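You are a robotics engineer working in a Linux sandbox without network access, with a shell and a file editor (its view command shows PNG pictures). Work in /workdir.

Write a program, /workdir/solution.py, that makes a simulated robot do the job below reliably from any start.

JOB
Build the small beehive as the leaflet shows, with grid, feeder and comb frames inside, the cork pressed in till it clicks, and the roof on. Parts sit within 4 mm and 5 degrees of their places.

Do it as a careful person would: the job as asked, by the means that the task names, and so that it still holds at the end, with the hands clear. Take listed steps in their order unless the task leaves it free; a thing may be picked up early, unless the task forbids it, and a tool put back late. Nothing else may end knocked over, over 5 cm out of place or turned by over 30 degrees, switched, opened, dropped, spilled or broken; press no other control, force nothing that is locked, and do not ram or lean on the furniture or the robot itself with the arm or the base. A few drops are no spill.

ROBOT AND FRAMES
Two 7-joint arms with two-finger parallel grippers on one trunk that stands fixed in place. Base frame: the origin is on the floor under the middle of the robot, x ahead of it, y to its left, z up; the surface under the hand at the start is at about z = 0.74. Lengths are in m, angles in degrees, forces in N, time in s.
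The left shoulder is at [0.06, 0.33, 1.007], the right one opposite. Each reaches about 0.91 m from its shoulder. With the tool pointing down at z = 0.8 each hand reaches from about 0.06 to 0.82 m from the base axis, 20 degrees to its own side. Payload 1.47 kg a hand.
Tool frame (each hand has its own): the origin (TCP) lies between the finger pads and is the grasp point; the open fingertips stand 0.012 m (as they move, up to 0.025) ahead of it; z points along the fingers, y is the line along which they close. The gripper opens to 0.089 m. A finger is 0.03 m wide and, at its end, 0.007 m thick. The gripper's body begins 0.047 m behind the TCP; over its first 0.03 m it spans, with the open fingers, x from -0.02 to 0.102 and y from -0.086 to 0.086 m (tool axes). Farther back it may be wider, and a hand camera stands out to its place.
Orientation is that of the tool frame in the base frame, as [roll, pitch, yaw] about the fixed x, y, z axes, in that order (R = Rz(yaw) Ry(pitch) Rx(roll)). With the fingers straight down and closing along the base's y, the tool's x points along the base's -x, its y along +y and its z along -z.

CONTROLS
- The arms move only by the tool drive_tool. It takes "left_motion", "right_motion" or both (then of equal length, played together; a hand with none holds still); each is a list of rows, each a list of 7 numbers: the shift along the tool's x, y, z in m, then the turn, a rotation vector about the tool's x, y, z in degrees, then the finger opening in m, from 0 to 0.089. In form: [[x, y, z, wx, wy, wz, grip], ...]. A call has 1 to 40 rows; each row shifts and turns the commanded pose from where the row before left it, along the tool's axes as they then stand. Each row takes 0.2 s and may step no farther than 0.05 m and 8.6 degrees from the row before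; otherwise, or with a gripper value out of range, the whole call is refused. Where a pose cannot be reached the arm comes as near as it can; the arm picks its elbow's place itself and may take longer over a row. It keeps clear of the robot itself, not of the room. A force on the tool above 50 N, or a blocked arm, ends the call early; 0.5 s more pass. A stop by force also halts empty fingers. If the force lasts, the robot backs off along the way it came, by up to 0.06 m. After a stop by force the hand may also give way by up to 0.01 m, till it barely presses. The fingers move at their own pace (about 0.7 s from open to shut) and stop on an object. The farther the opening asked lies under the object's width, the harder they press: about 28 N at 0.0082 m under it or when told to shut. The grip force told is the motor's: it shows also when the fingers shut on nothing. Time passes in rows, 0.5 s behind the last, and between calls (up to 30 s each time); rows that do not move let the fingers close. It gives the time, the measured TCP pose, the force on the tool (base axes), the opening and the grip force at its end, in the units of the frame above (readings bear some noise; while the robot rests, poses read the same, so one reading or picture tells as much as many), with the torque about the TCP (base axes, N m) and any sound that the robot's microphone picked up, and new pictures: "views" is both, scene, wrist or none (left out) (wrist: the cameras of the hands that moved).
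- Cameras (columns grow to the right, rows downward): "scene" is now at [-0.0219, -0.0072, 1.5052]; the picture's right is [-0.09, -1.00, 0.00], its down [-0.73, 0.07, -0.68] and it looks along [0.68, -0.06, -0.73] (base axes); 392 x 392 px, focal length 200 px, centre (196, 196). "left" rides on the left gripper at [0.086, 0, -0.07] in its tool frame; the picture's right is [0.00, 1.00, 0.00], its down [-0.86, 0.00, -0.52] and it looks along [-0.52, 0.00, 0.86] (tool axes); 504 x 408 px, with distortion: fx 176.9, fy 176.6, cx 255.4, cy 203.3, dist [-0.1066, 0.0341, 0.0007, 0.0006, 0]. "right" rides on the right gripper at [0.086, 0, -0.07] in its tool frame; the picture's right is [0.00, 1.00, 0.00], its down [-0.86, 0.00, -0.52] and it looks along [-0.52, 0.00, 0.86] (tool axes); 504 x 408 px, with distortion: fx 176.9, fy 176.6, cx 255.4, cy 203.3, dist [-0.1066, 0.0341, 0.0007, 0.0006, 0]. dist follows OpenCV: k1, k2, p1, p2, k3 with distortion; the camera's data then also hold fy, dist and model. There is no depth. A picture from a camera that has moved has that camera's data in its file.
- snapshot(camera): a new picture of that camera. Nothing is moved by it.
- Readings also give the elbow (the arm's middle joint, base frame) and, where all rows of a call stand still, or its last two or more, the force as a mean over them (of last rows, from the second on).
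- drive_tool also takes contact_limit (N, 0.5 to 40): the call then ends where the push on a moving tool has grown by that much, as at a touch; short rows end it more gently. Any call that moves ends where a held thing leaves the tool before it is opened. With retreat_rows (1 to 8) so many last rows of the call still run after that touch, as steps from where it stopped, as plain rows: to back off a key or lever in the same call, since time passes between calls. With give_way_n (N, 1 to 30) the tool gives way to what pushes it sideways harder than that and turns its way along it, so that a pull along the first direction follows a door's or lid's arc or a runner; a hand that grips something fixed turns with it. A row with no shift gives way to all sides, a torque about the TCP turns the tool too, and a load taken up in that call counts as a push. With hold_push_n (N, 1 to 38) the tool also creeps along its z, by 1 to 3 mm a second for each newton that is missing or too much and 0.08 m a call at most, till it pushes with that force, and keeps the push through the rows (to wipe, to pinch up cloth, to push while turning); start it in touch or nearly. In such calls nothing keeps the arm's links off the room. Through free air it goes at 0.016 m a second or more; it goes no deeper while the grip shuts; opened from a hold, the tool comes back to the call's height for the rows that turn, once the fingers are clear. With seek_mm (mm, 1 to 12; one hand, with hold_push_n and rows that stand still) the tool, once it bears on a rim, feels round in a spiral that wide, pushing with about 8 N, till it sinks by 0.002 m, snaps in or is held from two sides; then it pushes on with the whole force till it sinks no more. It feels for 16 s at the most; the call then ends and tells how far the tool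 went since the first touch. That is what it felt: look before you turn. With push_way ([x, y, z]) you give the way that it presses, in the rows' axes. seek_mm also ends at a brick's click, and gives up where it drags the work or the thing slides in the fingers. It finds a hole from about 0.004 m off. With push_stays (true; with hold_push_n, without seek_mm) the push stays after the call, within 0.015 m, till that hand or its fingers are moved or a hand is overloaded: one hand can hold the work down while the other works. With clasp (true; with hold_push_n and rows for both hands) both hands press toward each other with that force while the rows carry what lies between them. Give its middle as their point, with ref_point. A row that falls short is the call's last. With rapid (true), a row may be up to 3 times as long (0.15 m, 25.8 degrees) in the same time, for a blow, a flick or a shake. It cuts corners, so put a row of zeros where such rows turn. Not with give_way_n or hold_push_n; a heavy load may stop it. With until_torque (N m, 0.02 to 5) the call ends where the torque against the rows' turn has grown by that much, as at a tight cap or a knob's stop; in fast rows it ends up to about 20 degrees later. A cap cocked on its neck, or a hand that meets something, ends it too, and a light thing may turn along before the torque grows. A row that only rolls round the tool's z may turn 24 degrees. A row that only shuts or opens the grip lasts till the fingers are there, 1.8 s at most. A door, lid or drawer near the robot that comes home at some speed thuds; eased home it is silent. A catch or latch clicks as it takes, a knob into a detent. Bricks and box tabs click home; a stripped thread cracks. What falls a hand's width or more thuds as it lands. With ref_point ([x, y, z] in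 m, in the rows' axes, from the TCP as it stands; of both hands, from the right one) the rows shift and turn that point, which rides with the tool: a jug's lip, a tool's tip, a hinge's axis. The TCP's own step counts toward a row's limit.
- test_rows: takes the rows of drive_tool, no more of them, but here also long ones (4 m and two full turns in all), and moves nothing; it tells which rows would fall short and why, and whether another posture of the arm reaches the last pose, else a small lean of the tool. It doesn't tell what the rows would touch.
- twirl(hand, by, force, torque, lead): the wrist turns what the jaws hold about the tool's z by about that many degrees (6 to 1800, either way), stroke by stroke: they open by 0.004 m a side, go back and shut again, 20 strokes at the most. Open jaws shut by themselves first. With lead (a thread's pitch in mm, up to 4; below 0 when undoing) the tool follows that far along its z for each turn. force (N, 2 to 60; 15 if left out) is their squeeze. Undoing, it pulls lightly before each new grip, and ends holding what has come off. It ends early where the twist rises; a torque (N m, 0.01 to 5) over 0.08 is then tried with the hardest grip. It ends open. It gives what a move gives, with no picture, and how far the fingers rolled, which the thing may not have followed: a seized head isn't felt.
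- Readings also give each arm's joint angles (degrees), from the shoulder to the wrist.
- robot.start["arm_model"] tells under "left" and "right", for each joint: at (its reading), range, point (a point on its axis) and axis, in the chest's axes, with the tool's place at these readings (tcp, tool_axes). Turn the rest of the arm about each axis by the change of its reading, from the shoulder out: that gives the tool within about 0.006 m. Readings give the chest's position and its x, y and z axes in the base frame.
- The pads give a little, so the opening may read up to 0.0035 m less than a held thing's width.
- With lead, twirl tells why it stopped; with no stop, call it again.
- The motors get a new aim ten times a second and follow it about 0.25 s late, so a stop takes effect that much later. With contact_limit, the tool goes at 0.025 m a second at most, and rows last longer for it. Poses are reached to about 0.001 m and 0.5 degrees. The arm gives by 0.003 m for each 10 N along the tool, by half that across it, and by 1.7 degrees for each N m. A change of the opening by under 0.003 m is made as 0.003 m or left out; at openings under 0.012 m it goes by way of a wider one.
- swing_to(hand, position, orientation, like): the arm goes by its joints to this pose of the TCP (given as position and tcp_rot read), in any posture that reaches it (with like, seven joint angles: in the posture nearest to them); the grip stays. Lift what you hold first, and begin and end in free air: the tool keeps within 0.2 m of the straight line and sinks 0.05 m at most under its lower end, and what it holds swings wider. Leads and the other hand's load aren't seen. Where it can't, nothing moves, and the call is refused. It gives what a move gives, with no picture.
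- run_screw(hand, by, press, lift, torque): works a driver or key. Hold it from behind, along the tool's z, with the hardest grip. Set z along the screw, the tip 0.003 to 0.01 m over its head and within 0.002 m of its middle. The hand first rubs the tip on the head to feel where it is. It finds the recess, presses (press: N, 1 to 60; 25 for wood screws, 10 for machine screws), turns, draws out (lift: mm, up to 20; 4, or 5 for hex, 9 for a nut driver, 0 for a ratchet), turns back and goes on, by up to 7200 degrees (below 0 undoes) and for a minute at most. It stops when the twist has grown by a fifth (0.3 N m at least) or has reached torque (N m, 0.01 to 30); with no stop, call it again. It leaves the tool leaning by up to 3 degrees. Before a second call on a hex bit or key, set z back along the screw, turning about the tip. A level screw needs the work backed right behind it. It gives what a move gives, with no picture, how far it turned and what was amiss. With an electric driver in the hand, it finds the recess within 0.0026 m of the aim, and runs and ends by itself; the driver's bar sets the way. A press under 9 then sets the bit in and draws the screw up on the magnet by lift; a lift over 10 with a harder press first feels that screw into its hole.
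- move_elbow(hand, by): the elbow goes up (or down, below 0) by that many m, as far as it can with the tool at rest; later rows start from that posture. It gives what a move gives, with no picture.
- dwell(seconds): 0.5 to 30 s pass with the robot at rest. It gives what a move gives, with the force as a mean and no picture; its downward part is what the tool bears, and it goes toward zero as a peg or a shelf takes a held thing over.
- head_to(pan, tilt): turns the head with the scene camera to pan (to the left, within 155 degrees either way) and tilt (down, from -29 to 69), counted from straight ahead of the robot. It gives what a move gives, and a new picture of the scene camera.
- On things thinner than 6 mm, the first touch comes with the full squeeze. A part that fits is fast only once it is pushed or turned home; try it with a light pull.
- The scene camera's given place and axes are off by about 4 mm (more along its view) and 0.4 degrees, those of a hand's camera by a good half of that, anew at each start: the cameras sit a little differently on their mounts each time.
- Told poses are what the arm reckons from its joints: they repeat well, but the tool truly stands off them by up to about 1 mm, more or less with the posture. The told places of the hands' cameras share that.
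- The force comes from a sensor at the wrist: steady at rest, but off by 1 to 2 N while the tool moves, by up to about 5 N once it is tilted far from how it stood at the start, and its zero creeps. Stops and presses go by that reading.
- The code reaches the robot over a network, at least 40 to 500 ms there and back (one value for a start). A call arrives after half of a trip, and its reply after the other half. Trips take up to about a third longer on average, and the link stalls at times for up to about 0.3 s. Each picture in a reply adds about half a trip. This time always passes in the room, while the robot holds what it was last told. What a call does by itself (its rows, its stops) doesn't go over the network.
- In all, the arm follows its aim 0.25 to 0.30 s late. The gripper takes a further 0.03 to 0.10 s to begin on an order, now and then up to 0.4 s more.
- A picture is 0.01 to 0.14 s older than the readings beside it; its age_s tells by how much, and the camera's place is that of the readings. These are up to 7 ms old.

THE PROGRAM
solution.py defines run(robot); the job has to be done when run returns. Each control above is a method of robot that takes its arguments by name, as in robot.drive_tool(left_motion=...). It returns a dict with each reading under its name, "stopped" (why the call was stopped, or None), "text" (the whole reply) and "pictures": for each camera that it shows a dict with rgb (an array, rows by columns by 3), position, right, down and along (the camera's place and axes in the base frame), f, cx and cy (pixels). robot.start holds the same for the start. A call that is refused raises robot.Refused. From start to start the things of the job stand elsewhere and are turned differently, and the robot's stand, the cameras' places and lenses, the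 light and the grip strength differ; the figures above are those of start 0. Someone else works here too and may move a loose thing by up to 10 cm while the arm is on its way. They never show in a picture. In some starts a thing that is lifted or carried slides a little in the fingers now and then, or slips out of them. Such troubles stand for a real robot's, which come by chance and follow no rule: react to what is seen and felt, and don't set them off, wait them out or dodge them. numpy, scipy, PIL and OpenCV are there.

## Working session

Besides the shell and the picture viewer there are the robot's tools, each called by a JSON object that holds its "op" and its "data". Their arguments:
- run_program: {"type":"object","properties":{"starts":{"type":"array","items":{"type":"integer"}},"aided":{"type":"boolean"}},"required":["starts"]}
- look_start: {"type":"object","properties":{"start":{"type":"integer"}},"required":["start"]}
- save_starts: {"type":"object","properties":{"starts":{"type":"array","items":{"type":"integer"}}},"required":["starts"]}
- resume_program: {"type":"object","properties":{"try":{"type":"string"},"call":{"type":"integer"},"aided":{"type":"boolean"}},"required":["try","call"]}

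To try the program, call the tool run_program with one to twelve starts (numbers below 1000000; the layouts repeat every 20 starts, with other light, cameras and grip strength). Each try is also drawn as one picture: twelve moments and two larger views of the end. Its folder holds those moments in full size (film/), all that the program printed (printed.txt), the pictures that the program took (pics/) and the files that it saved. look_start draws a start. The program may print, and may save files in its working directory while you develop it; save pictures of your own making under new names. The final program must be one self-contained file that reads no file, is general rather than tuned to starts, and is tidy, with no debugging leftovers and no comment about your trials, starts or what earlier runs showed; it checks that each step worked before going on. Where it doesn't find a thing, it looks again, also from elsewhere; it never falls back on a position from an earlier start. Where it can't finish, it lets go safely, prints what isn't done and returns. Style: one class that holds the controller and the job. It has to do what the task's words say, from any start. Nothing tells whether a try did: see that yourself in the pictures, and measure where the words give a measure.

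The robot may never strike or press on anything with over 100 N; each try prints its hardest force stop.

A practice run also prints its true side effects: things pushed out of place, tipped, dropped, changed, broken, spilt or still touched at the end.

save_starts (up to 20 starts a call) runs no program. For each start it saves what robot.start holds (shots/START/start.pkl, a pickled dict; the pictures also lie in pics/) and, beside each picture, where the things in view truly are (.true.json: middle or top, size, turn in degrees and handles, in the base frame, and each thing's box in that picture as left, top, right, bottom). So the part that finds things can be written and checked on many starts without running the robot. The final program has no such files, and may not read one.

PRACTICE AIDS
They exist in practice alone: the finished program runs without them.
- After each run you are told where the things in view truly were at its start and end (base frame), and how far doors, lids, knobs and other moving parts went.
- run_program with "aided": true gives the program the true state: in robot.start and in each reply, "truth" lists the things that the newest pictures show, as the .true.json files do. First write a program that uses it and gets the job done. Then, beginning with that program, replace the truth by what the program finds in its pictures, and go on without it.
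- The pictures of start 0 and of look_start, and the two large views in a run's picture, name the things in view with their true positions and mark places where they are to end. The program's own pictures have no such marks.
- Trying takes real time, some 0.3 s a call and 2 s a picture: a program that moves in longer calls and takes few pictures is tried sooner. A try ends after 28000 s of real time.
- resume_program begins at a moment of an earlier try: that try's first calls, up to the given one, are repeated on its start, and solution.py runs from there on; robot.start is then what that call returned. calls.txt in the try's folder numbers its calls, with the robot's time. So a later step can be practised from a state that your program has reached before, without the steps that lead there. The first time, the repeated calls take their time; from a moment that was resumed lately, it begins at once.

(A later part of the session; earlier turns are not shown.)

```bash
cd /workdir && cat src/p2_vision.py
```

```text
# --------------------------------------------------------------------------------------- vision

# Typical values and spreads of log(red / green), log(green / blue) and log(brightest channel).
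COLOURS = {
    "blue": ((-0.38, -0.26, 4.5), (0.12, 0.12, 0.5)),
    "comb": ((0.44, 1.08, 4.75), (0.1, 0.25, 0.35)),
    "cork": ((0.33, 0.45, 5.05), (0.07, 0.08, 0.45)),
    "green": ((-0.65, 0.62, 4.7), (0.2, 0.2, 0.55)),
    "lath": ((0.11, 0.3, 5.3), (0.08, 0.12, 0.35)),
    "metal": ((0.2, 0.35, 4.3), (0.15, 0.25, 0.5)),
    "pine": ((0.18, 0.42, 5.1), (0.08, 0.12, 0.4)),
    "ply": ((0.24, 0.47, 5.3), (0.06, 0.07, 0.22)),
    "red": ((1.1, 0.29, 4.7), (0.3, 0.2, 0.55)),
    "roofing": ((-0.31, 0.53, 4.4), (0.08, 0.11, 0.5)),
    "walnut": ((0.3, 0.3, 4.6), (0.06, 0.08, 0.42)),
    "white": ((0.06, 0.15, 5.1), (0.07, 0.09, 0.35)),
    "yellow": ((0.26, 1.02, 5.1), (0.09, 0.2, 0.35)),
    "table": ((-0.04, 0.03, 4.2), (0.035, 0.03, 0.32)),
    "fingers": ((0.0, 0.08, 3.0), (0.1, 0.1, 0.4)),
    "plaster": ((-0.04, 0.2, 4.75), (0.03, 0.035, 0.3)),
    "tiles": ((0.52, 0.36, 4.4), (0.08, 0.08, 0.5)),
}
# Glossy faces that are turned up to the light look paler.
LIT_COLOURS = {
    "blue": ((-0.3, -0.26, 5.15), (0.12, 0.1, 0.25)),
    "comb": ((0.16, 0.65, 5.45), (0.08, 0.28, 0.15)),
    "green": ((-0.48, 0.45, 5.2), (0.14, 0.13, 0.22)),
    "red": ((0.7, 0.18, 5.25), (0.2, 0.08, 0.22)),
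    "white": ((0.02, 0.06, 5.45), (0.04, 0.05, 0.17)),
    "yellow": ((0.14, 0.75, 5.4), (0.07, 0.2, 0.16)),
}
TABLE_GREY = np.array([53.1, 55.7, 53.9])
WIDE_SPAN = 10
# What a wrong colour counts while a pose is still rough.
LENIENT = -0.1
# Levels of agreement between a thing's model and the pictures.
LIKELY, SURE, CERTAIN = 0.3, 0.45, 0.65
SIDES = [turn("x", angle) for angle in (0, 90, 180, 270)] + [turn("y", 90), turn("y", 270)]

Match = collections.namedtuple("Match", "merit score pose")


def make_view(camera, picture, hands, gains=1):
    """A picture with its lens, its told camera pose and the hands that may hide things in it."""
    left, _, right = np.linalg.svd(
        np.column_stack([picture["right"], picture["down"], picture["along"]]))
    told = shift(*picture["position"])
    told[:3, :3] = left @ right
    image = cv2.GaussianBlur(np.float32(picture["rgb"] * gains), (0, 0), 0.6)
    return {"camera": camera, "pose": told, "hands": hands, "image": image,
            "likeness": likeness(image),
            "focal": np.array([picture["f"], picture.get("fy", picture["f"])]),
            "centre": np.array([picture["cx"], picture["cy"]]) - 0.5,
            "distortion": picture.get("dist", np.zeros(5))}


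def project(view, points):
    """Pixels of points in the base frame; what lies behind the camera falls far outside."""
    local = (points - view["pose"][:3, 3]) @ view["pose"][:3, :3]
    depth = np.maximum(local[..., 2], 0.002)
    x, y = local[..., 0] / depth, local[..., 1] / depth
    k1, k2, p1, p2, k3 = view["distortion"]
    square = np.minimum(x * x + y * y, 4.0)
    radial = 1 + square * (k1 + square * (k2 + square * k3))
    radial += 2 * (p1 * np.clip(y, -2, 2) + p2 * np.clip(x, -2, 2))
    return (np.stack([x * radial + p2 * square, y * radial + p1 * square], axis=-1)
            * view["focal"] + view["centre"])


def in_picture(view, pixels, border=5):
    return ((pixels > border) & (pixels < np.array(view["image"].shape[1::-1]) - border)).all(-1)


def sample(image, pixels):
    flat = pixels.reshape(len(pixels), -1, 2).astype(np.float32)
    values = cv2.remap(image, flat, None, cv2.INTER_CUBIC, borderMode=cv2.BORDER_REPLICATE)
    return values.reshape(pixels.shape[:-1] + image.shape[2:])


def opaque(poses):
    return [(pose, model(name)["cores"]) for name, pose in poses.items()]


def visible(view, points, poses):
    shown = in_picture(view, project(view, points))
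    shown[shown] = ~hidden(view["pose"][:3, 3], points[shown], opaque(poses) + view["hands"])
    return shown


def white_balance(view):
    """The gains that give the table, which fills most of the view ahead, its usual grey."""
    points = np.stack(np.meshgrid(np.arange(0.42, 0.8, 0.01), np.arange(-0.6, 0.6, 0.01), [TABLE]),
                      axis=-1).reshape(-1, 3)
    logs = np.log(TABLE_GREY / np.maximum(sample(view["image"], project(view, points)), 1))
    shown, gains = visible(view, points, {}), np.zeros(3)
    for width in (0.5, 0.3, 0.2, 0.2):
        off = (logs - gains) / width
        weights = shown * np.exp(-(off.mean(1) ** 2 + 25 * off.var(1)) / 2)
        gains = weights @ logs / (weights.sum() + 1)
    return np.exp(gains - 0.4 * gains.mean())


def visible_edges(view, name, poses):
    """The numbers of a thing's edge points that this view should show."""
    edges = model(name)["edges"]
    points = apply(poses[name], edges[:, 0] + 0.3 * MM * (edges[:, 2] + edges[:, 3]))
    towards = unit(apply(inverse(poses[name]), view["pose"][:3, 3]) - edges[:, :1])
    slants, rounded = (towards * edges[:, 2:]).sum(2), dot(edges[:, 2], edges[:, 3])[:, 0] > 0.5
    facing = np.flatnonzero(np.where(rounded, slants.prod(1) < 0, slants.max(1) > 0.12))
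    return facing[visible(view, points[facing], poses)]


def colour_steps(view, name, pose, shown, span):
    """Seeks steps in colour across a thing's edges, up to `span` pixels (at least 1 mm each) away.

    Gives the edge points, how their pixels move across the edge as they move and, for every half
    pixel, the exact distance and the weight of a step there.  A step counts less where edges
    crowd, and where the thing's faces beside it are not of their colour.
    """
    edges = model(name)["edges"][shown] @ pose[:3, :3].T
    points = edges[:, 0] + pose[:3, 3]
    pixels = project(view, points)
    motion = (project(view, points[:, None] + 1e-5 * np.eye(3)) - pixels[:, None]) / 1e-5
    along = unit(np.einsum("ni,nij->nj", edges[:, 1], motion))
    across = along[:, ::-1] * [1, -1]
    slopes = np.einsum("nij,nj->ni", motion, across)
    coarse = np.maximum(length(slopes) * MM, 1)[:, None]
    across, slopes = across * coarse, slopes / coarse
    offsets = np.arange(-span - 1, span + 1.1, 0.5)
    lines = pixels[:, None] + offsets[:, None] * across[:, None]
    profile = sum(sample(view["image"], lines + side * along[:, None]) for side in (-1, 0, 1)) / 3
    steps = length(profile[:, 2:] - profile[:, :-2])
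    before, step, after = steps[:, :-2], steps[:, 1:-1], steps[:, 2:]
    refined = np.clip((before - after) / np.minimum(before - 2 * step + after, -1e-6) / 4,
                      -0.5, 0.5)
    outward = 1.5 * across * np.sign(dot(slopes, edges[:, 2] + edges[:, 3]))
    inner, outer = (lookup(view["likeness"], layers(model(name)["edge materials"][shown])[:, None],
                           lines[:, 2:-2] + side * outward[:, None]) > -0.9 for side in (-1, 1))
    on_outline = (dot((view["pose"][:3, 3] - points)[:, None], edges[:, 2:]) < 0).any(1)
    suits = inner & (outer | on_outline)
    crowd = np.exp(-cdist(pixels, pixels, "sqeuclidean").clip(0, 200) / 8).sum(1, keepdims=True)
    weights = np.clip((step - 6) / 24, 0, 1) * (step > before) * (step >= after)
    return (points, slopes, np.float32(offsets[2:-2] + refined),
            np.float32(weights * np.where(suits, 2, 0.7) / crowd))


def levers(frame, points, slopes):
    """How the pixels move for shifts along and turns about the axes of a frame."""
    return np.hstack([slopes @ frame[:3, :3],
                      np.cross(points - frame[:3, 3], slopes) @ frame[:3, :3]])


def best_leap(rows, weights, state, group):
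    """The state that brings most edges onto steps, from many random moves of one group."""
    random, centre = np.random.default_rng(len(rows)), weights.shape[1] // 2
    states = np.tile(state, (120, 1))
    states[1:, 6 * group:6 * group + 6] += (random.normal(size=(119, 6))
                                            * random.gamma(2, 0.6, (119, 1)))
    apart = np.subtract.outer(*[np.arange(weights.shape[1]) / 2] * 2)
    trust = weights.max(1) + 1e-3
    solver = np.linalg.solve(rows.T * trust @ rows + np.eye(len(state)), rows.T * trust)

    def at_edges(table):
        moves = np.rint(2 * (states - state) @ rows.T).astype(int)
        return table[np.arange(len(rows)), np.clip(centre + moves, 0, 2 * centre)]

    for blur in (2, 1.2, 0.7):
        near = np.exp(-(apart / blur) ** 2 / 2)
        pull = weights @ (near * apart) / (weights @ near + 0.1 * trust[:, None])
        for _ in range(4):
            states = (states @ rows.T + at_edges(pull)) @ solver.T
    return states[np.argmax(at_edges(weights @ near).sum(1) - 4 * np.log1p(states ** 2).sum(1))]


def fit_edges(views, poses, loose, spans):
    """Moves things and views until the things' edges lie on those in the views.

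    `loose` lists (members, frame, spread): names of things and numbers of views that move as
    one, and how far they may be off along and about the axes of that frame, or else each of its
    own.  Each span is one round; wide ones look for the best match.  Returns the new views and
    poses, and each group's move.
    """
    names = [name for name in poses if any(name in group[0] for group in loose)]
    spreads = np.concatenate([group[2] for group in loose])
    state, shown = np.zeros(len(spreads)), {}

    def moved():
        now = {**poses, **{number: view["pose"] for number, view in enumerate(views)}}
        moves = [nudge(step) for step in (state * spreads).reshape(-1, 6)]
        for (members, frame, _), move in zip(loose, moves):
            for member in members:
                about = now[member] if frame is None else frame
                now[member] = about @ move @ inverse(about) @ now[member]
        return [{**view, "pose": now.pop(number)} for number, view in enumerate(views)], now, moves

    for round_number, span in enumerate(spans):
        (posed, now, _), found = moved(), []
        for (number, view), name in itertools.product(enumerate(posed), names):
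            if round_number % 3 == 0 or spans[round_number - 1] >= WIDE_SPAN:
                shown[number, name] = visible_edges(view, name, now)
            if len(shown[number, name]):
                points, slopes, *steps = colour_steps(view, name, now[name],
                                                      shown[number, name], span)
                rows = np.zeros((len(points), len(loose), 6))
                for group, (members, frame, _) in enumerate(loose):
                    sign = (name in members) - (number in members)
                    if sign:
                        rows[:, group] = sign * levers(view["pose"] if frame is None else frame,
                                                       points, slopes)
                found.append((np.float32(rows.reshape(len(points), -1) * spreads), *steps))
        if not found:
            break
        rows, misses, weights = (np.vstack(column) for column in zip(*found))
        if span >= WIDE_SPAN:
            state = best_leap(rows, weights, state, 0)
            continue
        best = np.arange(len(rows)), (weights * np.exp(-(misses / span) ** 2)).argmax(1)
        wanted = misses[best] + rows @ state
        for scale in (span / 2, span / 3, span / 5, span / 5):
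            weighted = rows.T * weights[best] / (1 + ((wanted - rows @ state) / scale) ** 2)
            state = np.linalg.solve(weighted @ rows + np.eye(len(state)), weighted @ wanted)
    return moved()


def spread(shifts, turns):
    """How far a pose may be off, from millimetres and degrees."""
    return np.append(np.broadcast_to(shifts, 3) * MM, np.radians(np.broadcast_to(turns, 3)))


def likeness(image):
    """For each material and pixel, from -1 to 1, how well the colour suits the material."""
    logs = np.log(np.maximum(image, 0) + 12)
    features = [logs[..., 0] - logs[..., 1], logs[..., 1] - logs[..., 2], logs.max(2)]
    misfit, lit = (np.array([sum(((feature - mean) / width) ** 2 / 2 + float(np.log(width / 0.15))
                                 for feature, mean, width in zip(features, *colour))
                             for colour in colours.values()]) for colours in (COLOURS, LIT_COLOURS))
    misfit[layers(LIT_COLOURS)] = np.minimum(misfit[layers(LIT_COLOURS)], lit)
    return np.clip(1.5 - (misfit - np.minimum(misfit.min(0), 6)) / 1.5, -1, 1).astype(np.float16)


def layers(materials):
    return np.array([list(COLOURS).index(material) for material in materials])


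def lookup(table, layer, pixels):
    """The entries of a stack of pictures at the nearest pixels."""
    pixels = np.clip(pixels + 0.5, 0, np.array(table.shape[:0:-1]) - 1).astype(int)
    return table[layer, pixels[..., 1], pixels[..., 0]]


def outline(view, pose, boxes):
    """The pixels that a body covers."""
    mask = np.zeros(view["image"].shape[:2], np.uint8)
    points = corners(boxes)
    points = ((points[:, :, None] + points[:, None]) / 2).reshape(len(boxes), -1, 3)
    for pixels in np.clip(project(view, apply(pose, points)), -9000, 9000):
        if in_picture(view, pixels, -40).any():
            cv2.fillConvexPoly(mask, cv2.convexHull(np.round(pixels).astype(np.int32)), 1)
    return cv2.dilate(mask, np.ones((3, 3))) > 0


def evidence(view, known):
    """The likeness, less what the hands hide and what the known things explain as well."""
    like = view["likeness"]
    explained = np.full(like.shape[1:], -1, like.dtype)
    for name, pose in known.items():
        layer = layers(model(name)["materials"])
        for index in set(layer):
            covered = outline(view, pose, model(name)["boxes"][layer == index])
            explained[covered] = np.maximum(explained[covered],
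                                            1 if name == "leaflet" else like[index][covered])
    gain = np.where(explained > np.maximum(like - 0.4, -0.5), np.minimum(like, 0) / 4, like)
    for body in view["hands"]:
        gain[:, outline(view, *body)] = 0
    gain[:, [0, -1]] = gain[:, :, [0, -1]] = 0
    return gain


def colour_scores(views, gains, name, poses, count=None, least=-1):
    """For each pose, the area (m^2) over which the thing would show in its own colours."""
    points, normals, owner, area = model(name)["skin"]
    layer = layers(model(name)["materials"])[owner[:count]]
    turned = poses[:, :3, :3].transpose(0, 2, 1)
    points, normals = points[:count] @ turned + poses[:, None, :3, 3], normals[:count] @ turned
    scores = np.zeros(len(poses))
    for view, gain in zip(views, gains):
        facing = np.maximum((unit(view["pose"][:3, 3] - points) * normals).sum(2), 0)
        scores += (facing * np.maximum(lookup(gain, layer, project(view, points)), least)).sum(1)
    return scores * area


def agreement(views, name, poses, unseen=0.0):
    """From 0 to 1, how well the views bear out a thing's pose; `unseen` if they hardly show it."""
    found = expected = 0.0
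    colours = []
    points, normals, owner, _ = model(name)["skin"]
    points = apply(poses[name], points + 0.3 * MM * normals)
    layer = layers(model(name)["materials"])[owner]
    for view in views:
        edges = visible_edges(view, name, poses)
        if len(edges):
            _, _, misses, weights = colour_steps(view, name, poses[name], edges, 1)
            found += ((np.abs(misses) < 1.1) & (weights > 0.03)).any(1).sum()
            expected += len(edges)
        facing = (unit(view["pose"][:3, 3] - points) * (normals @ poses[name][:3, :3].T)).sum(1)
        shown = (facing > 0.2) & visible(view, points, poses)
        colours.extend(lookup(view["likeness"], layer, project(view, points))[shown] > -0.9)
    if expected < 15 or len(colours) < 3:
        return unseen
    suits = (sum(colours) + 10) / (len(colours) + 10)
    return found / expected * np.clip(suits / 0.7, 0.5, 1)


def support(name, poses):
    """From 0 to 1, how well a thing rests on the others: neither sunk into them nor afloat."""
    room = clearance(poses[name], model(name)["cores"], opaque(without(poses, name)) + [TABLE_TOP])
    return np.interp(min(*room, poses[name][2, 3] - TABLE) / MM, (-20, -4, 5, 20), (0.4, 1, 1, 0.4))


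def overlap(name, other, poses):
    return -gap(poses[name], model(name)["cores"], poses[other], model(other)["cores"])[0]


def refit(views, poses, name, loose):
    """Fits a thing nearby, unless the views bear it out better farther off, or slid along z."""
    (_, frame, freedom), best = loose[0], (-1.0, views, poses)
    for slide, *spans in ((0, 4), (0, WIDE_SPAN), (0, 2 * WIDE_SPAN, WIDE_SPAN), (2, WIDE_SPAN),
                          (4, WIDE_SPAN)):
        if slide and (best[0] > 0.8 or not freedom[2]):
            break
        start = shift(*frame[:3, 2] * slide * freedom[2]) @ poses[name]
        fitted = fit_edges(views, {**poses, name: start}, loose, (*spans, 2))[:2]
        score = agreement(fitted[0], name, fitted[1])
        if score > best[0] + 0.03:
            best = score, *fitted
    return best[1:]


def scatter(name, poses, count, shifts, degrees, upright, random):
    """`count` poses about each of the given ones, the first unchanged, none under the table."""
    steps = random.normal(size=(len(poses), count, 6)) * np.repeat([shifts, np.radians(degrees)], 3)
    steps[:, 0] = 0
    steps = steps.reshape(-1, 6) * ([1, 1, 0, 0, 0, 1] if upright else 1)
    poses, centre = np.repeat(poses, count, axis=0), model(name)["middle"]
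    middles = poses[:, :3, :3] @ centre + poses[:, :3, 3] + steps[:, :3]
    poses[:, :3, :3] = Rotation.from_rotvec(steps[:, 3:]).as_matrix() @ poses[:, :3, :3]
    poses[:, :3, 3] = middles - poses[:, :3, :3] @ centre
    if not upright:
        lowest = (poses[:, 2, :3] @ model(name)["corners"].T).min(1)
        poses[:, 2, 3] = np.maximum(poses[:, 2, 3], TABLE - lowest)
    return poses


def table_places(views, gains, step, least=-1):
    """A grid of points over as much of the table as the views show."""
    grid = np.stack(np.meshgrid(np.arange(0.18, 1.1, step), np.arange(-0.8, 0.8, step), [TABLE]),
                    axis=-1)[:, :, 0]
    votes = sum(sample(np.float32(gain[layers(["table"])[0]]).clip(least), project(view, grid))
                for view, gain in zip(views, gains))
    bare = cv2.morphologyEx(np.uint8(votes > 0.5), cv2.MORPH_OPEN,
                            np.ones((int(0.05 / step) | 1,) * 2))
    if bare.any():
        cv2.fillConvexPoly(bare, cv2.convexHull(cv2.findNonZero(bare)), 1)
    return grid[bare > 0]


def likely_spots(views, gains, name, upright, near, random):
    """The few places on the table with most of a thing's colours about them, rather `near`."""
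    size = np.sort(model(name)["size"])[1]
    places = table_places(views, gains, np.clip(size / 4, 0.008, 0.025), LENIENT)
    poses = np.tile(turn("x", -30 if name == "leaflet" else 0), (len(places), 1, 1))
    poses[:, :3, 3] = places
    if not upright:
        poses = np.vstack([shift(z=height) @ poses for height in (0, 0.05, 0.11)])
    tries = int(np.clip(size / 0.012, 1, 16))
    tried = scatter(name, poses, tries, 0, 180, upright, random)
    scores = np.concatenate([colour_scores(views, gains, name, chunk, 32, LENIENT)
                             for chunk in np.array_split(tried, len(tried) // 4000 + 1)])
    scores = scores.reshape(-1, tries).mean(1)
    for pose in near:
        scores *= 1 + 3 * np.exp(-(length(poses[:, :3, 3] - pose[:3, 3]) / 0.12) ** 2)
    for _ in range(6):
        best = poses[scores.argmax()]
        yield best
        scores[length(poses[:, :2, 3] - best[:2, 3]) < max(0.7 * size, 0.05)] = -1


def landing(name, pose, known):
    """Where a part first touches something if it sinks straight down."""
    poses = np.array([shift(z=-drop) for drop in np.arange(0, 0.5, 0.002)]) @ pose
    room = clearance(poses, model(name)["cores"], opaque(known) + [TABLE_TOP])
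    return poses[np.argmax(room < MM)]


def resting(name, pose):
    """The part on the table, on those faces of its hull that are most nearly turned down."""
    normals = np.unique(ConvexHull(model(name)["corners"]).equations[:, :3].round(2), axis=0)
    normals, centre = unit(normals) @ pose[:3, :3].T, shift(*middle(name, pose))
    for normal in normals[np.argsort(normals[:, 2])[:3]]:
        tipping = nudge([0, 0, 0.02, *unit(np.cross([0, 0, 1], normal)) * np.arccos(-normal[2])])
        yield landing(name, centre @ tipping @ inverse(centre) @ pose, {})


def first_guesses(name, start, upright, random):
    """Many poses about a spot; of a thing that may have fallen, half lie level on some side."""
    size, centre = np.sort(model(name)["size"])[1], shift(*model(name)["middle"])
    poses = scatter(name, start[None], 1500, size / 4, 180, upright, random)
    if upright:
        return poses
    sides = start @ centre @ SIDES @ inverse(centre)
    level = scatter(name, sides, 250, size / 4, 180, True, random)
    level[:, 2, 3] += random.uniform(-0.08, 0.02, len(level))
    return np.vstack([poses, scatter(name, level, 1, 0, 0, False, random)])


def search(views, name, known, upright):
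    """Finds a thing on the table.  Gives its agreement and its pose."""
    random = np.random.default_rng(int(views[0]["image"].sum()))
    former, known = known.get(name), without(known, name)
    gains = [evidence(view, known) for view in views]
    size = np.sort(model(name)["size"])[1]
    stray = max(5, size ** 2 / MM / 2)
    freedom = spread((stray, stray, 0), (0, 0, 5)) if upright else spread(stray, 10)
    spans = (3 * WIDE_SPAN, 2 * WIDE_SPAN, 3, 2) if size > 0.12 else (5, 3, 2)
    centre = shift(*model(name)["skin"][0].mean(0))
    if name == "leaflet":
        variants = np.array([shift(x=x) for x in (0, -0.1, 0.1)])
    else:
        variants = centre @ [turn("z", yaw) @ side for side in SIDES[:1 if upright else 6]
                             for yaw in range(0, 360, 180 if upright else 90)] @ inverse(centre)

    def climb(poses, scales, count=24):
        for scale in scales:
            tried = scatter(name, poses, count, scale * size / 5, scale * 20, upright, random)
            scores = (colour_scores(views, gains, name, tried, 96, LENIENT) if scale > 0.6
                      else colour_scores(views, gains, name, tried)).reshape(-1, count)
            poses = tried.reshape(-1, count, 4, 4)[np.arange(len(scores)), scores.argmax(1)]
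        return poses[np.argsort(-scores.max(1))]

    def fit(pose, *leaps):
        _, fitted, _ = fit_edges(views, {**known, name: pose},
                                 [([name], shift(*middle(name, pose)), freedom)], leaps + spans)
        score = agreement(views, name, fitted) * support(name, fitted)
        area = colour_scores(views, gains, name, fitted[name][None])[0]
        edges = sum(len(visible_edges(view, name, fitted)) for view in views)
        # A bare face must not win over the one with the rails or the knob just for being plain.
        extent = {"blue wall": area * edges, "cover": edges}.get(name, area)
        return Match(score ** 3 * extent, score, fitted[name])

    def best_of(*matches):
        return max(matches, key=lambda match: match.merit)

    below = [] if upright or former is None else [landing(name, former, known)]
    best = best_of(Match(0.0, 0.0, None), *(fit(pose, WIDE_SPAN) for pose in below))
    for start in itertools.chain(below, likely_spots(views, gains, name, upright, below, random)):
        poses = first_guesses(name, start, upright, random)
        poses = poses[np.argsort(-colour_scores(views, gains, name, poses, 96, LENIENT))]
        poses = climb(poses[:6 if upright else 16], (1, 1, 0.7, 0.5, 0.3))
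        poses = climb(np.vstack([poses[0] @ variants, poses[1:3]]), (0.6, 0.6, 0.4))
        match = best_of(*map(fit, climb(poses[:7], (0.3, 0.2, 0.15, 0.1, 0.05))))
        if not upright and match.score > LIKELY:
            match = best_of(match, *(fit(match.pose @ other, WIDE_SPAN)
                                     for other in lookalikes(name)))
            match = best_of(match, *map(fit, resting(name, match.pose)))
        best = best_of(best, match)
        if best.score > CERTAIN:
            break
    return best.score, best.pose


def cork_pose(views, poses):
    """How close views show the cork: upright, on its side or head or, if clearly so, aslant."""
    centre, best = shift(*middle("cork", poses["cork"])), (SURE, poses["cork"])
    slack = [([number], None, spread(0.6, 0.1)) for number in range(len(views))]
    for pitch, yaw in [(0, 0), (180, 0), *itertools.product((30, 60, 90), range(0, 360, 20))]:
        aslant = pitch % 90 > 0
        start = centre @ turn("xz", (pitch, yaw)) @ shift(*-model("cork")["middle"])
        loose = [(["cork"], centre, spread((4, 4, 2), (8 * aslant, 8 * aslant, 10))), *slack]
        posed, fitted, _ = fit_edges(views, {**poses, "cork": start}, loose, (6, 4, 3, 2, 2))
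        score = agreement(posed, "cork", fitted) - 0.06 * aslant
        if score > best[0]:
            best = score, fitted["cork"]
    return best[1]


def lookalikes(name):
    """The turns that leave a part's outline much as it is, but for its handle."""
    thin, _, long = ("xyz"[axis] for axis in np.argsort(model(name)["size"]))
    centre = shift(z={"feeder": 30 * MM, "cover": 3 * MM}.get(name, model(name)["middle"][2]))
    return [centre @ turn(thin + long, angles) @ inverse(centre)
            for angles in itertools.product((0, 90, 180, 270), (0, 180))]


def flipped(name, pose, axis):
    """A part turned over within its outline."""
    centre = shift(z=model(name)["middle"][2])
    return pose @ centre @ turn(axis, 180) @ inverse(centre)


def right_way_up(name, pose, former):
    """A plate that looks the same upside down has its foot low, and near where it came down."""
    if kind(name) not in ("white wall", "grid"):
        return pose
    former = pose if former is None else former
    return min(pose, flipped(name, pose, "x"),
               key=lambda way: length((way - former)[:2, 3]) + 3 * way[2, 3])
```

```bash
cd /workdir && sed -n 300,375p src/p4_job.py; grep -n "def plan_rake" -A75 src/p3_plan.py; grep -n "def raking_poses" -B2 -A32 src/p3_plan.py
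```

```text
    def look_again(self, wanted):
        """Brings all poses up to date, till the hive and the wanted part have been seen.  A part
        that is not seen keeps its pose, unless the wanted one now lies there."""
        held = [name for name, _, _ in self.held.values()]
        names = [name for name in ("hive", "rack", "leaflet", *PLACES)
                 if name not in (*self.riders("hive"), *held)]
        for lookouts in LOOKOUTS:
            views, missing = self.look_round(lookouts), []
            for name in sorted(names, key=wanted.__eq__):
                if not self.find(name, views, missing):
                    missing.append(name)
            if "hive" not in missing and wanted not in missing:
                for name in set(missing) & set(PLACES) & set(self.poses):
                    if overlap(name, wanted, self.poses) > 5 * MM:
                        del self.poses[name]
                return
        raise Setback(f"the hive or the {wanted} is not to be seen")

    def inspect_cork(self):
        """Tells which way the cork points; from afar it looks the same whichever way it lies."""
        (hand, tools), views = close_ups("cork", self.poses), []
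        self.park(OTHER[hand])
        for tool in tools:
            with contextlib.suppress(Blocked):
                self.travel(hand, tool)
                views += self.look(hand)
        self.rise(hand)
        self.poses["cork"] = cork_pose(views, self.poses)

    # ---- handling

    def take(self, name, grip):
        """Closes a hand on a part, which lies free or is held by the other hand."""
        hand, planned, views = grip.hand, self.poses[name], []

        def aim(back):
            return self.poses[name] @ grip.pose @ leaned(grip.lean) @ shift(z=-back)

        def check():
            views[:] = views * (has_fallen(planned) and not self.held) + self.look(*self.held, hand)
            if not self.measure({name: SURE}, views):
                raise Setback(f"the {name} is not where it was")
            moved = distance(planned @ grip.pose, self.poses[name] @ grip.pose)
            if not self.held and (moved > 0.012 or angle_between(planned, self.poses[name]) > 12):
                raise Setback(f"the {name} has moved")

        self.travel(hand, aim(0.11) if self.held else perch(hand, aim(0.05), self.poses))
        check()
        self.set_fingers(hand, opening_for(name, grip, self.poses))
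        self.move(hand, within_reach(hand, aim(0.05)), step=0.01)
        check()
        if grip.width > STRADDLE:
            self.straddle(hand, aim(0), np.sign(grip.pose[2, 1]))
        else:
            way = [within_reach(hand, aim(RUN_IN)), aim(0)]
            if self.drive(hand, way, 0.02, contact_limit=6) and grip.width > 0.07:
                self.drive(hand, [shift(z=-0.008) @ aim(0)], MM, contact_limit=3)
                self.drive(hand, [shift(z=0.002) @ self.tool(hand)])
            if (inverse(self.tool(hand)) @ aim(0))[2, 3] > 3 * MM:
                raise Blocked(f"the fingers have met something on their way to the {name}")
        self.set_fingers(hand, grip.width - 0.012 if grip.width > 0.04 else 0)
        self.opening[hand] = 0.0
        if abs(grip.lean) == SCOOP:
            self.move(hand, shift(z=0.6 * model(name)["size"].max()) @ self.tool(hand), step=0.006)
        if not -0.004 < self.width(hand) - grip.width < 0.002:
            raise Setback(f"the fingers have missed the {name}")
        self.held[hand] = name, inverse(grip.pose), self.width(hand)

    def straddle(self, hand, goal, side):
        """Gets the fingers round a flat plate that is as wide as they open: one goes down beside
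        it and pushes it along, and the other is pressed down over the far edge."""
        self.move(hand, shift(z=0.02) @ rolled(goal, side, 8, -5))
        self.drive(hand, [rolled(goal, side, 8, -5)], 0.003, contact_limit=8)
        self.drive(hand, [shift(z=-sink * MM) @ rolled(goal, side, angle, push)
                          for angle, push, sink in STRADDLE_WAY], 0.0015)
462:def plan_rake(name, poses, table, shunned):
463-    """A hand, its pose over a part, and a shift that drags the part into the open; or None.
464-    The fingers would slide off a small part, so they rather go down behind that."""
465-    pose, others = poses[name], without(poses, name)
466-    points, normals, _, _ = model(name)["skin"]
467-    points, small = apply(pose, points), model(name)["size"].max() < 0.07
468-    tops = points[normals @ pose[2, :3] > 0.55]
469-    tops = tops[np.argsort(length(tops - tops.mean(0)))[:20:4]]
470-    ground = np.append(points.mean(0)[:2], max(points[:, 2].min(), TABLE))
471-    drags = np.array([(poses["hive"] @ turn("z", bearing))[:3, 0] * far
472-                      for bearing in range(0, 360, 15) for far in (0.04, 0.07, 0.1, 0.14)])
473-    ends = middle(name, pose) + drags
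474-    reach = np.min([length((ends - shoulder(hand))[:, :2]) for hand in HANDS], axis=0)
475-    flaws = (np.maximum(0.14 - elbow_room(ends, table, without(others, "rack")), 0)
476-             + length(drags) / 5 + np.maximum(reach - 0.66, 0)) * 80
477-    least, best = np.inf, None
478-    for flaw, drag in zip(np.sort(flaws), drags[np.argsort(flaws)]):
479-        way = np.array([shift(*share * drag) for share in np.linspace(0, 1, 6)])
480-        if flaw > least or clearance(way[1:] @ pose, model(name)["cores"],
481-                                     opaque(others)).min() < -5 * MM:
482-            continue
483-        for behind in range(1 + small):
484-            tools = raking_poses(ground - np.outer(np.arange(0.02, 0.07, 0.007), unit(drag))
485-                                 if behind else tops)
486-            swept = way[:, None] @ tools
487-            costs = np.array([np.where(wrist_room(hand, swept, opaque(others)) > 0.01,
488-                                       strain(hand, swept), np.inf).max(0) for hand in HANDS])
489-            costs += (flaw + tilt(tools) / 25 + np.linspace(0, 1, len(tools))
490-                      + 5 * (small and not behind)
491-                      + sum(3 * resemblance(tools, tool) for tool in shunned))
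492-            tools, costs = tools[costs.min(0) < least], costs[:, costs.min(0) < least]
493-            low = shift(z=-0.008) @ tools
494-            room = clearance(way[:, None] @ low, hand_boxes(RAKE), opaque(others))
495-            room = np.minimum(room.reshape(6, -1).min(0), clearance(
496-                low, hand_boxes(RAKE), [(pose, model(name)["boxes"])] * behind + [TABLE_TOP]))
497-            costs[:, room < 3 * MM] = np.inf
498-            if costs.min(initial=np.inf) < least:
499-                side, index = np.unravel_index(costs.argmin(), costs.shape)
500-                least, best = costs.min(), (HANDS[side], tools[index], shift(*drag))
501-    return best
502-
503-
504-def meetings(giver, taker, places):
505-    """Poses of a part for a hand-over, each hand pointing in and down, and their costs: a row
506-    for each place."""
507-    axes = {grip.hand: grip.pose[:3, 2] for grip in (giver, taker)}
508-    left, up = unit(axes["right"] - axes["left"]), -unit(axes["right"] + axes["left"])
509-    pose = np.eye(4)
510-    pose[:3, :3] = [np.cross(left, up), left, up]
511-    sways = np.array(list(itertools.product((0, 15, -15), (0, 20, -20, -40), (0, 20, -20))))
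512-    poses = np.tile(np.eye(4), (len(places), len(sways), 1, 1))
513-    poses[..., :3, :3] = Rotation.from_euler("xyz", sways, degrees=True).as_matrix()
514-    poses[..., :3, 3] = places[:, None]
515-    poses = poses @ pose @ shift(*-giver.pose[:3, 3])
516-    return poses, length(sways) / 50 + sum(strain(grip.hand, poses @ grip.pose @ shift(z=-back)) / 2
517-                                           for grip in (giver, taker) for back in (0, 0.11))
518-
519-
520-def arm_gap(hand, tools, other_tool):
521-    """For each tool pose, how far the middle line of that arm stays from the other arm's."""
522-    def line(side, poses):
523-        arm, shares = posture(side, poses), np.linspace(0, 1, 6)[:, None, None]
524-        return np.concatenate([arm["wrist"] + shares * (end - arm["wrist"]) for end in (
525-            arm["elbow"], (poses @ shift(z=-0.08))[:, :3, 3])])
526-
527-    return length(line(hand, tools)[:, None] - line(OTHER[hand], other_tool[None])).min((0, 1))
528-
529-
530-def viewpoints(hand, name, poses, seat, other_tool, other_opening):
531-    """Free tool poses from which a hand's camera sees most of a part in the other hand, now and
532-    on its seat, the best first."""
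533-    tools = np.array([shift(*middle(name, poses[name])) @ turn("z", bearing)
534-                      @ turn("y", 180 - slope) @ shift(z=-away) @ turn("z", roll)
535-                      @ inverse(CAMERA) for bearing in range(0, 360, 20) for slope in (40, 55, 70)
536-                      for away in (0.2, 0.25, 0.31) for roll in (0, 40, -40, 80, -80)])
537-    costs = strain(hand, tools) + (tilt(tools) / 70) ** 2
452-
453-
454:def raking_poses(points):
455-    """Tool poses that have the lowest edge of their fingertips 12 mm over one of the points."""
456-    hands = np.array([pointing_down(0, 0, 0.012, yaw) @ turn("y", lean)
457-                      @ shift(x=0.015 * np.sign(lean), z=-fingertip(RAKE))
458-                      for yaw in range(0, 360, 30) for lean in (0, 22, -22, 44, -44)])
459-    return np.vstack([shift(*point) @ hands for point in points])
460-
461-
462-def plan_rake(name, poses, table, shunned):
463-    """A hand, its pose over a part, and a shift that drags the part into the open; or None.
464-    The fingers would slide off a small part, so they rather go down behind that."""
465-    pose, others = poses[name], without(poses, name)
466-    points, normals, _, _ = model(name)["skin"]
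467-    points, small = apply(pose, points), model(name)["size"].max() < 0.07
468-    tops = points[normals @ pose[2, :3] > 0.55]
469-    tops = tops[np.argsort(length(tops - tops.mean(0)))[:20:4]]
470-    ground = np.append(points.mean(0)[:2], max(points[:, 2].min(), TABLE))
471-    drags = np.array([(poses["hive"] @ turn("z", bearing))[:3, 0] * far
472-                      for bearing in range(0, 360, 15) for far in (0.04, 0.07, 0.1, 0.14)])
473-    ends = middle(name, pose) + drags
474-    reach = np.min([length((ends - shoulder(hand))[:, :2]) for hand in HANDS], axis=0)
475-    flaws = (np.maximum(0.14 - elbow_room(ends, table, without(others, "rack")), 0)
476-             + length(drags) / 5 + np.maximum(reach - 0.66, 0)) * 80
477-    least, best = np.inf, None
478-    for flaw, drag in zip(np.sort(flaws), drags[np.argsort(flaws)]):
479-        way = np.array([shift(*share * drag) for share in np.linspace(0, 1, 6)])
480-        if flaw > least or clearance(way[1:] @ pose, model(name)["cores"],
481-                                     opaque(others)).min() < -5 * MM:
482-            continue
483-        for behind in range(1 + small):
484-            tools = raking_poses(ground - np.outer(np.arange(0.02, 0.07, 0.007), unit(drag))
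485-                                 if behind else tops)
486-            swept = way[:, None] @ tools
```

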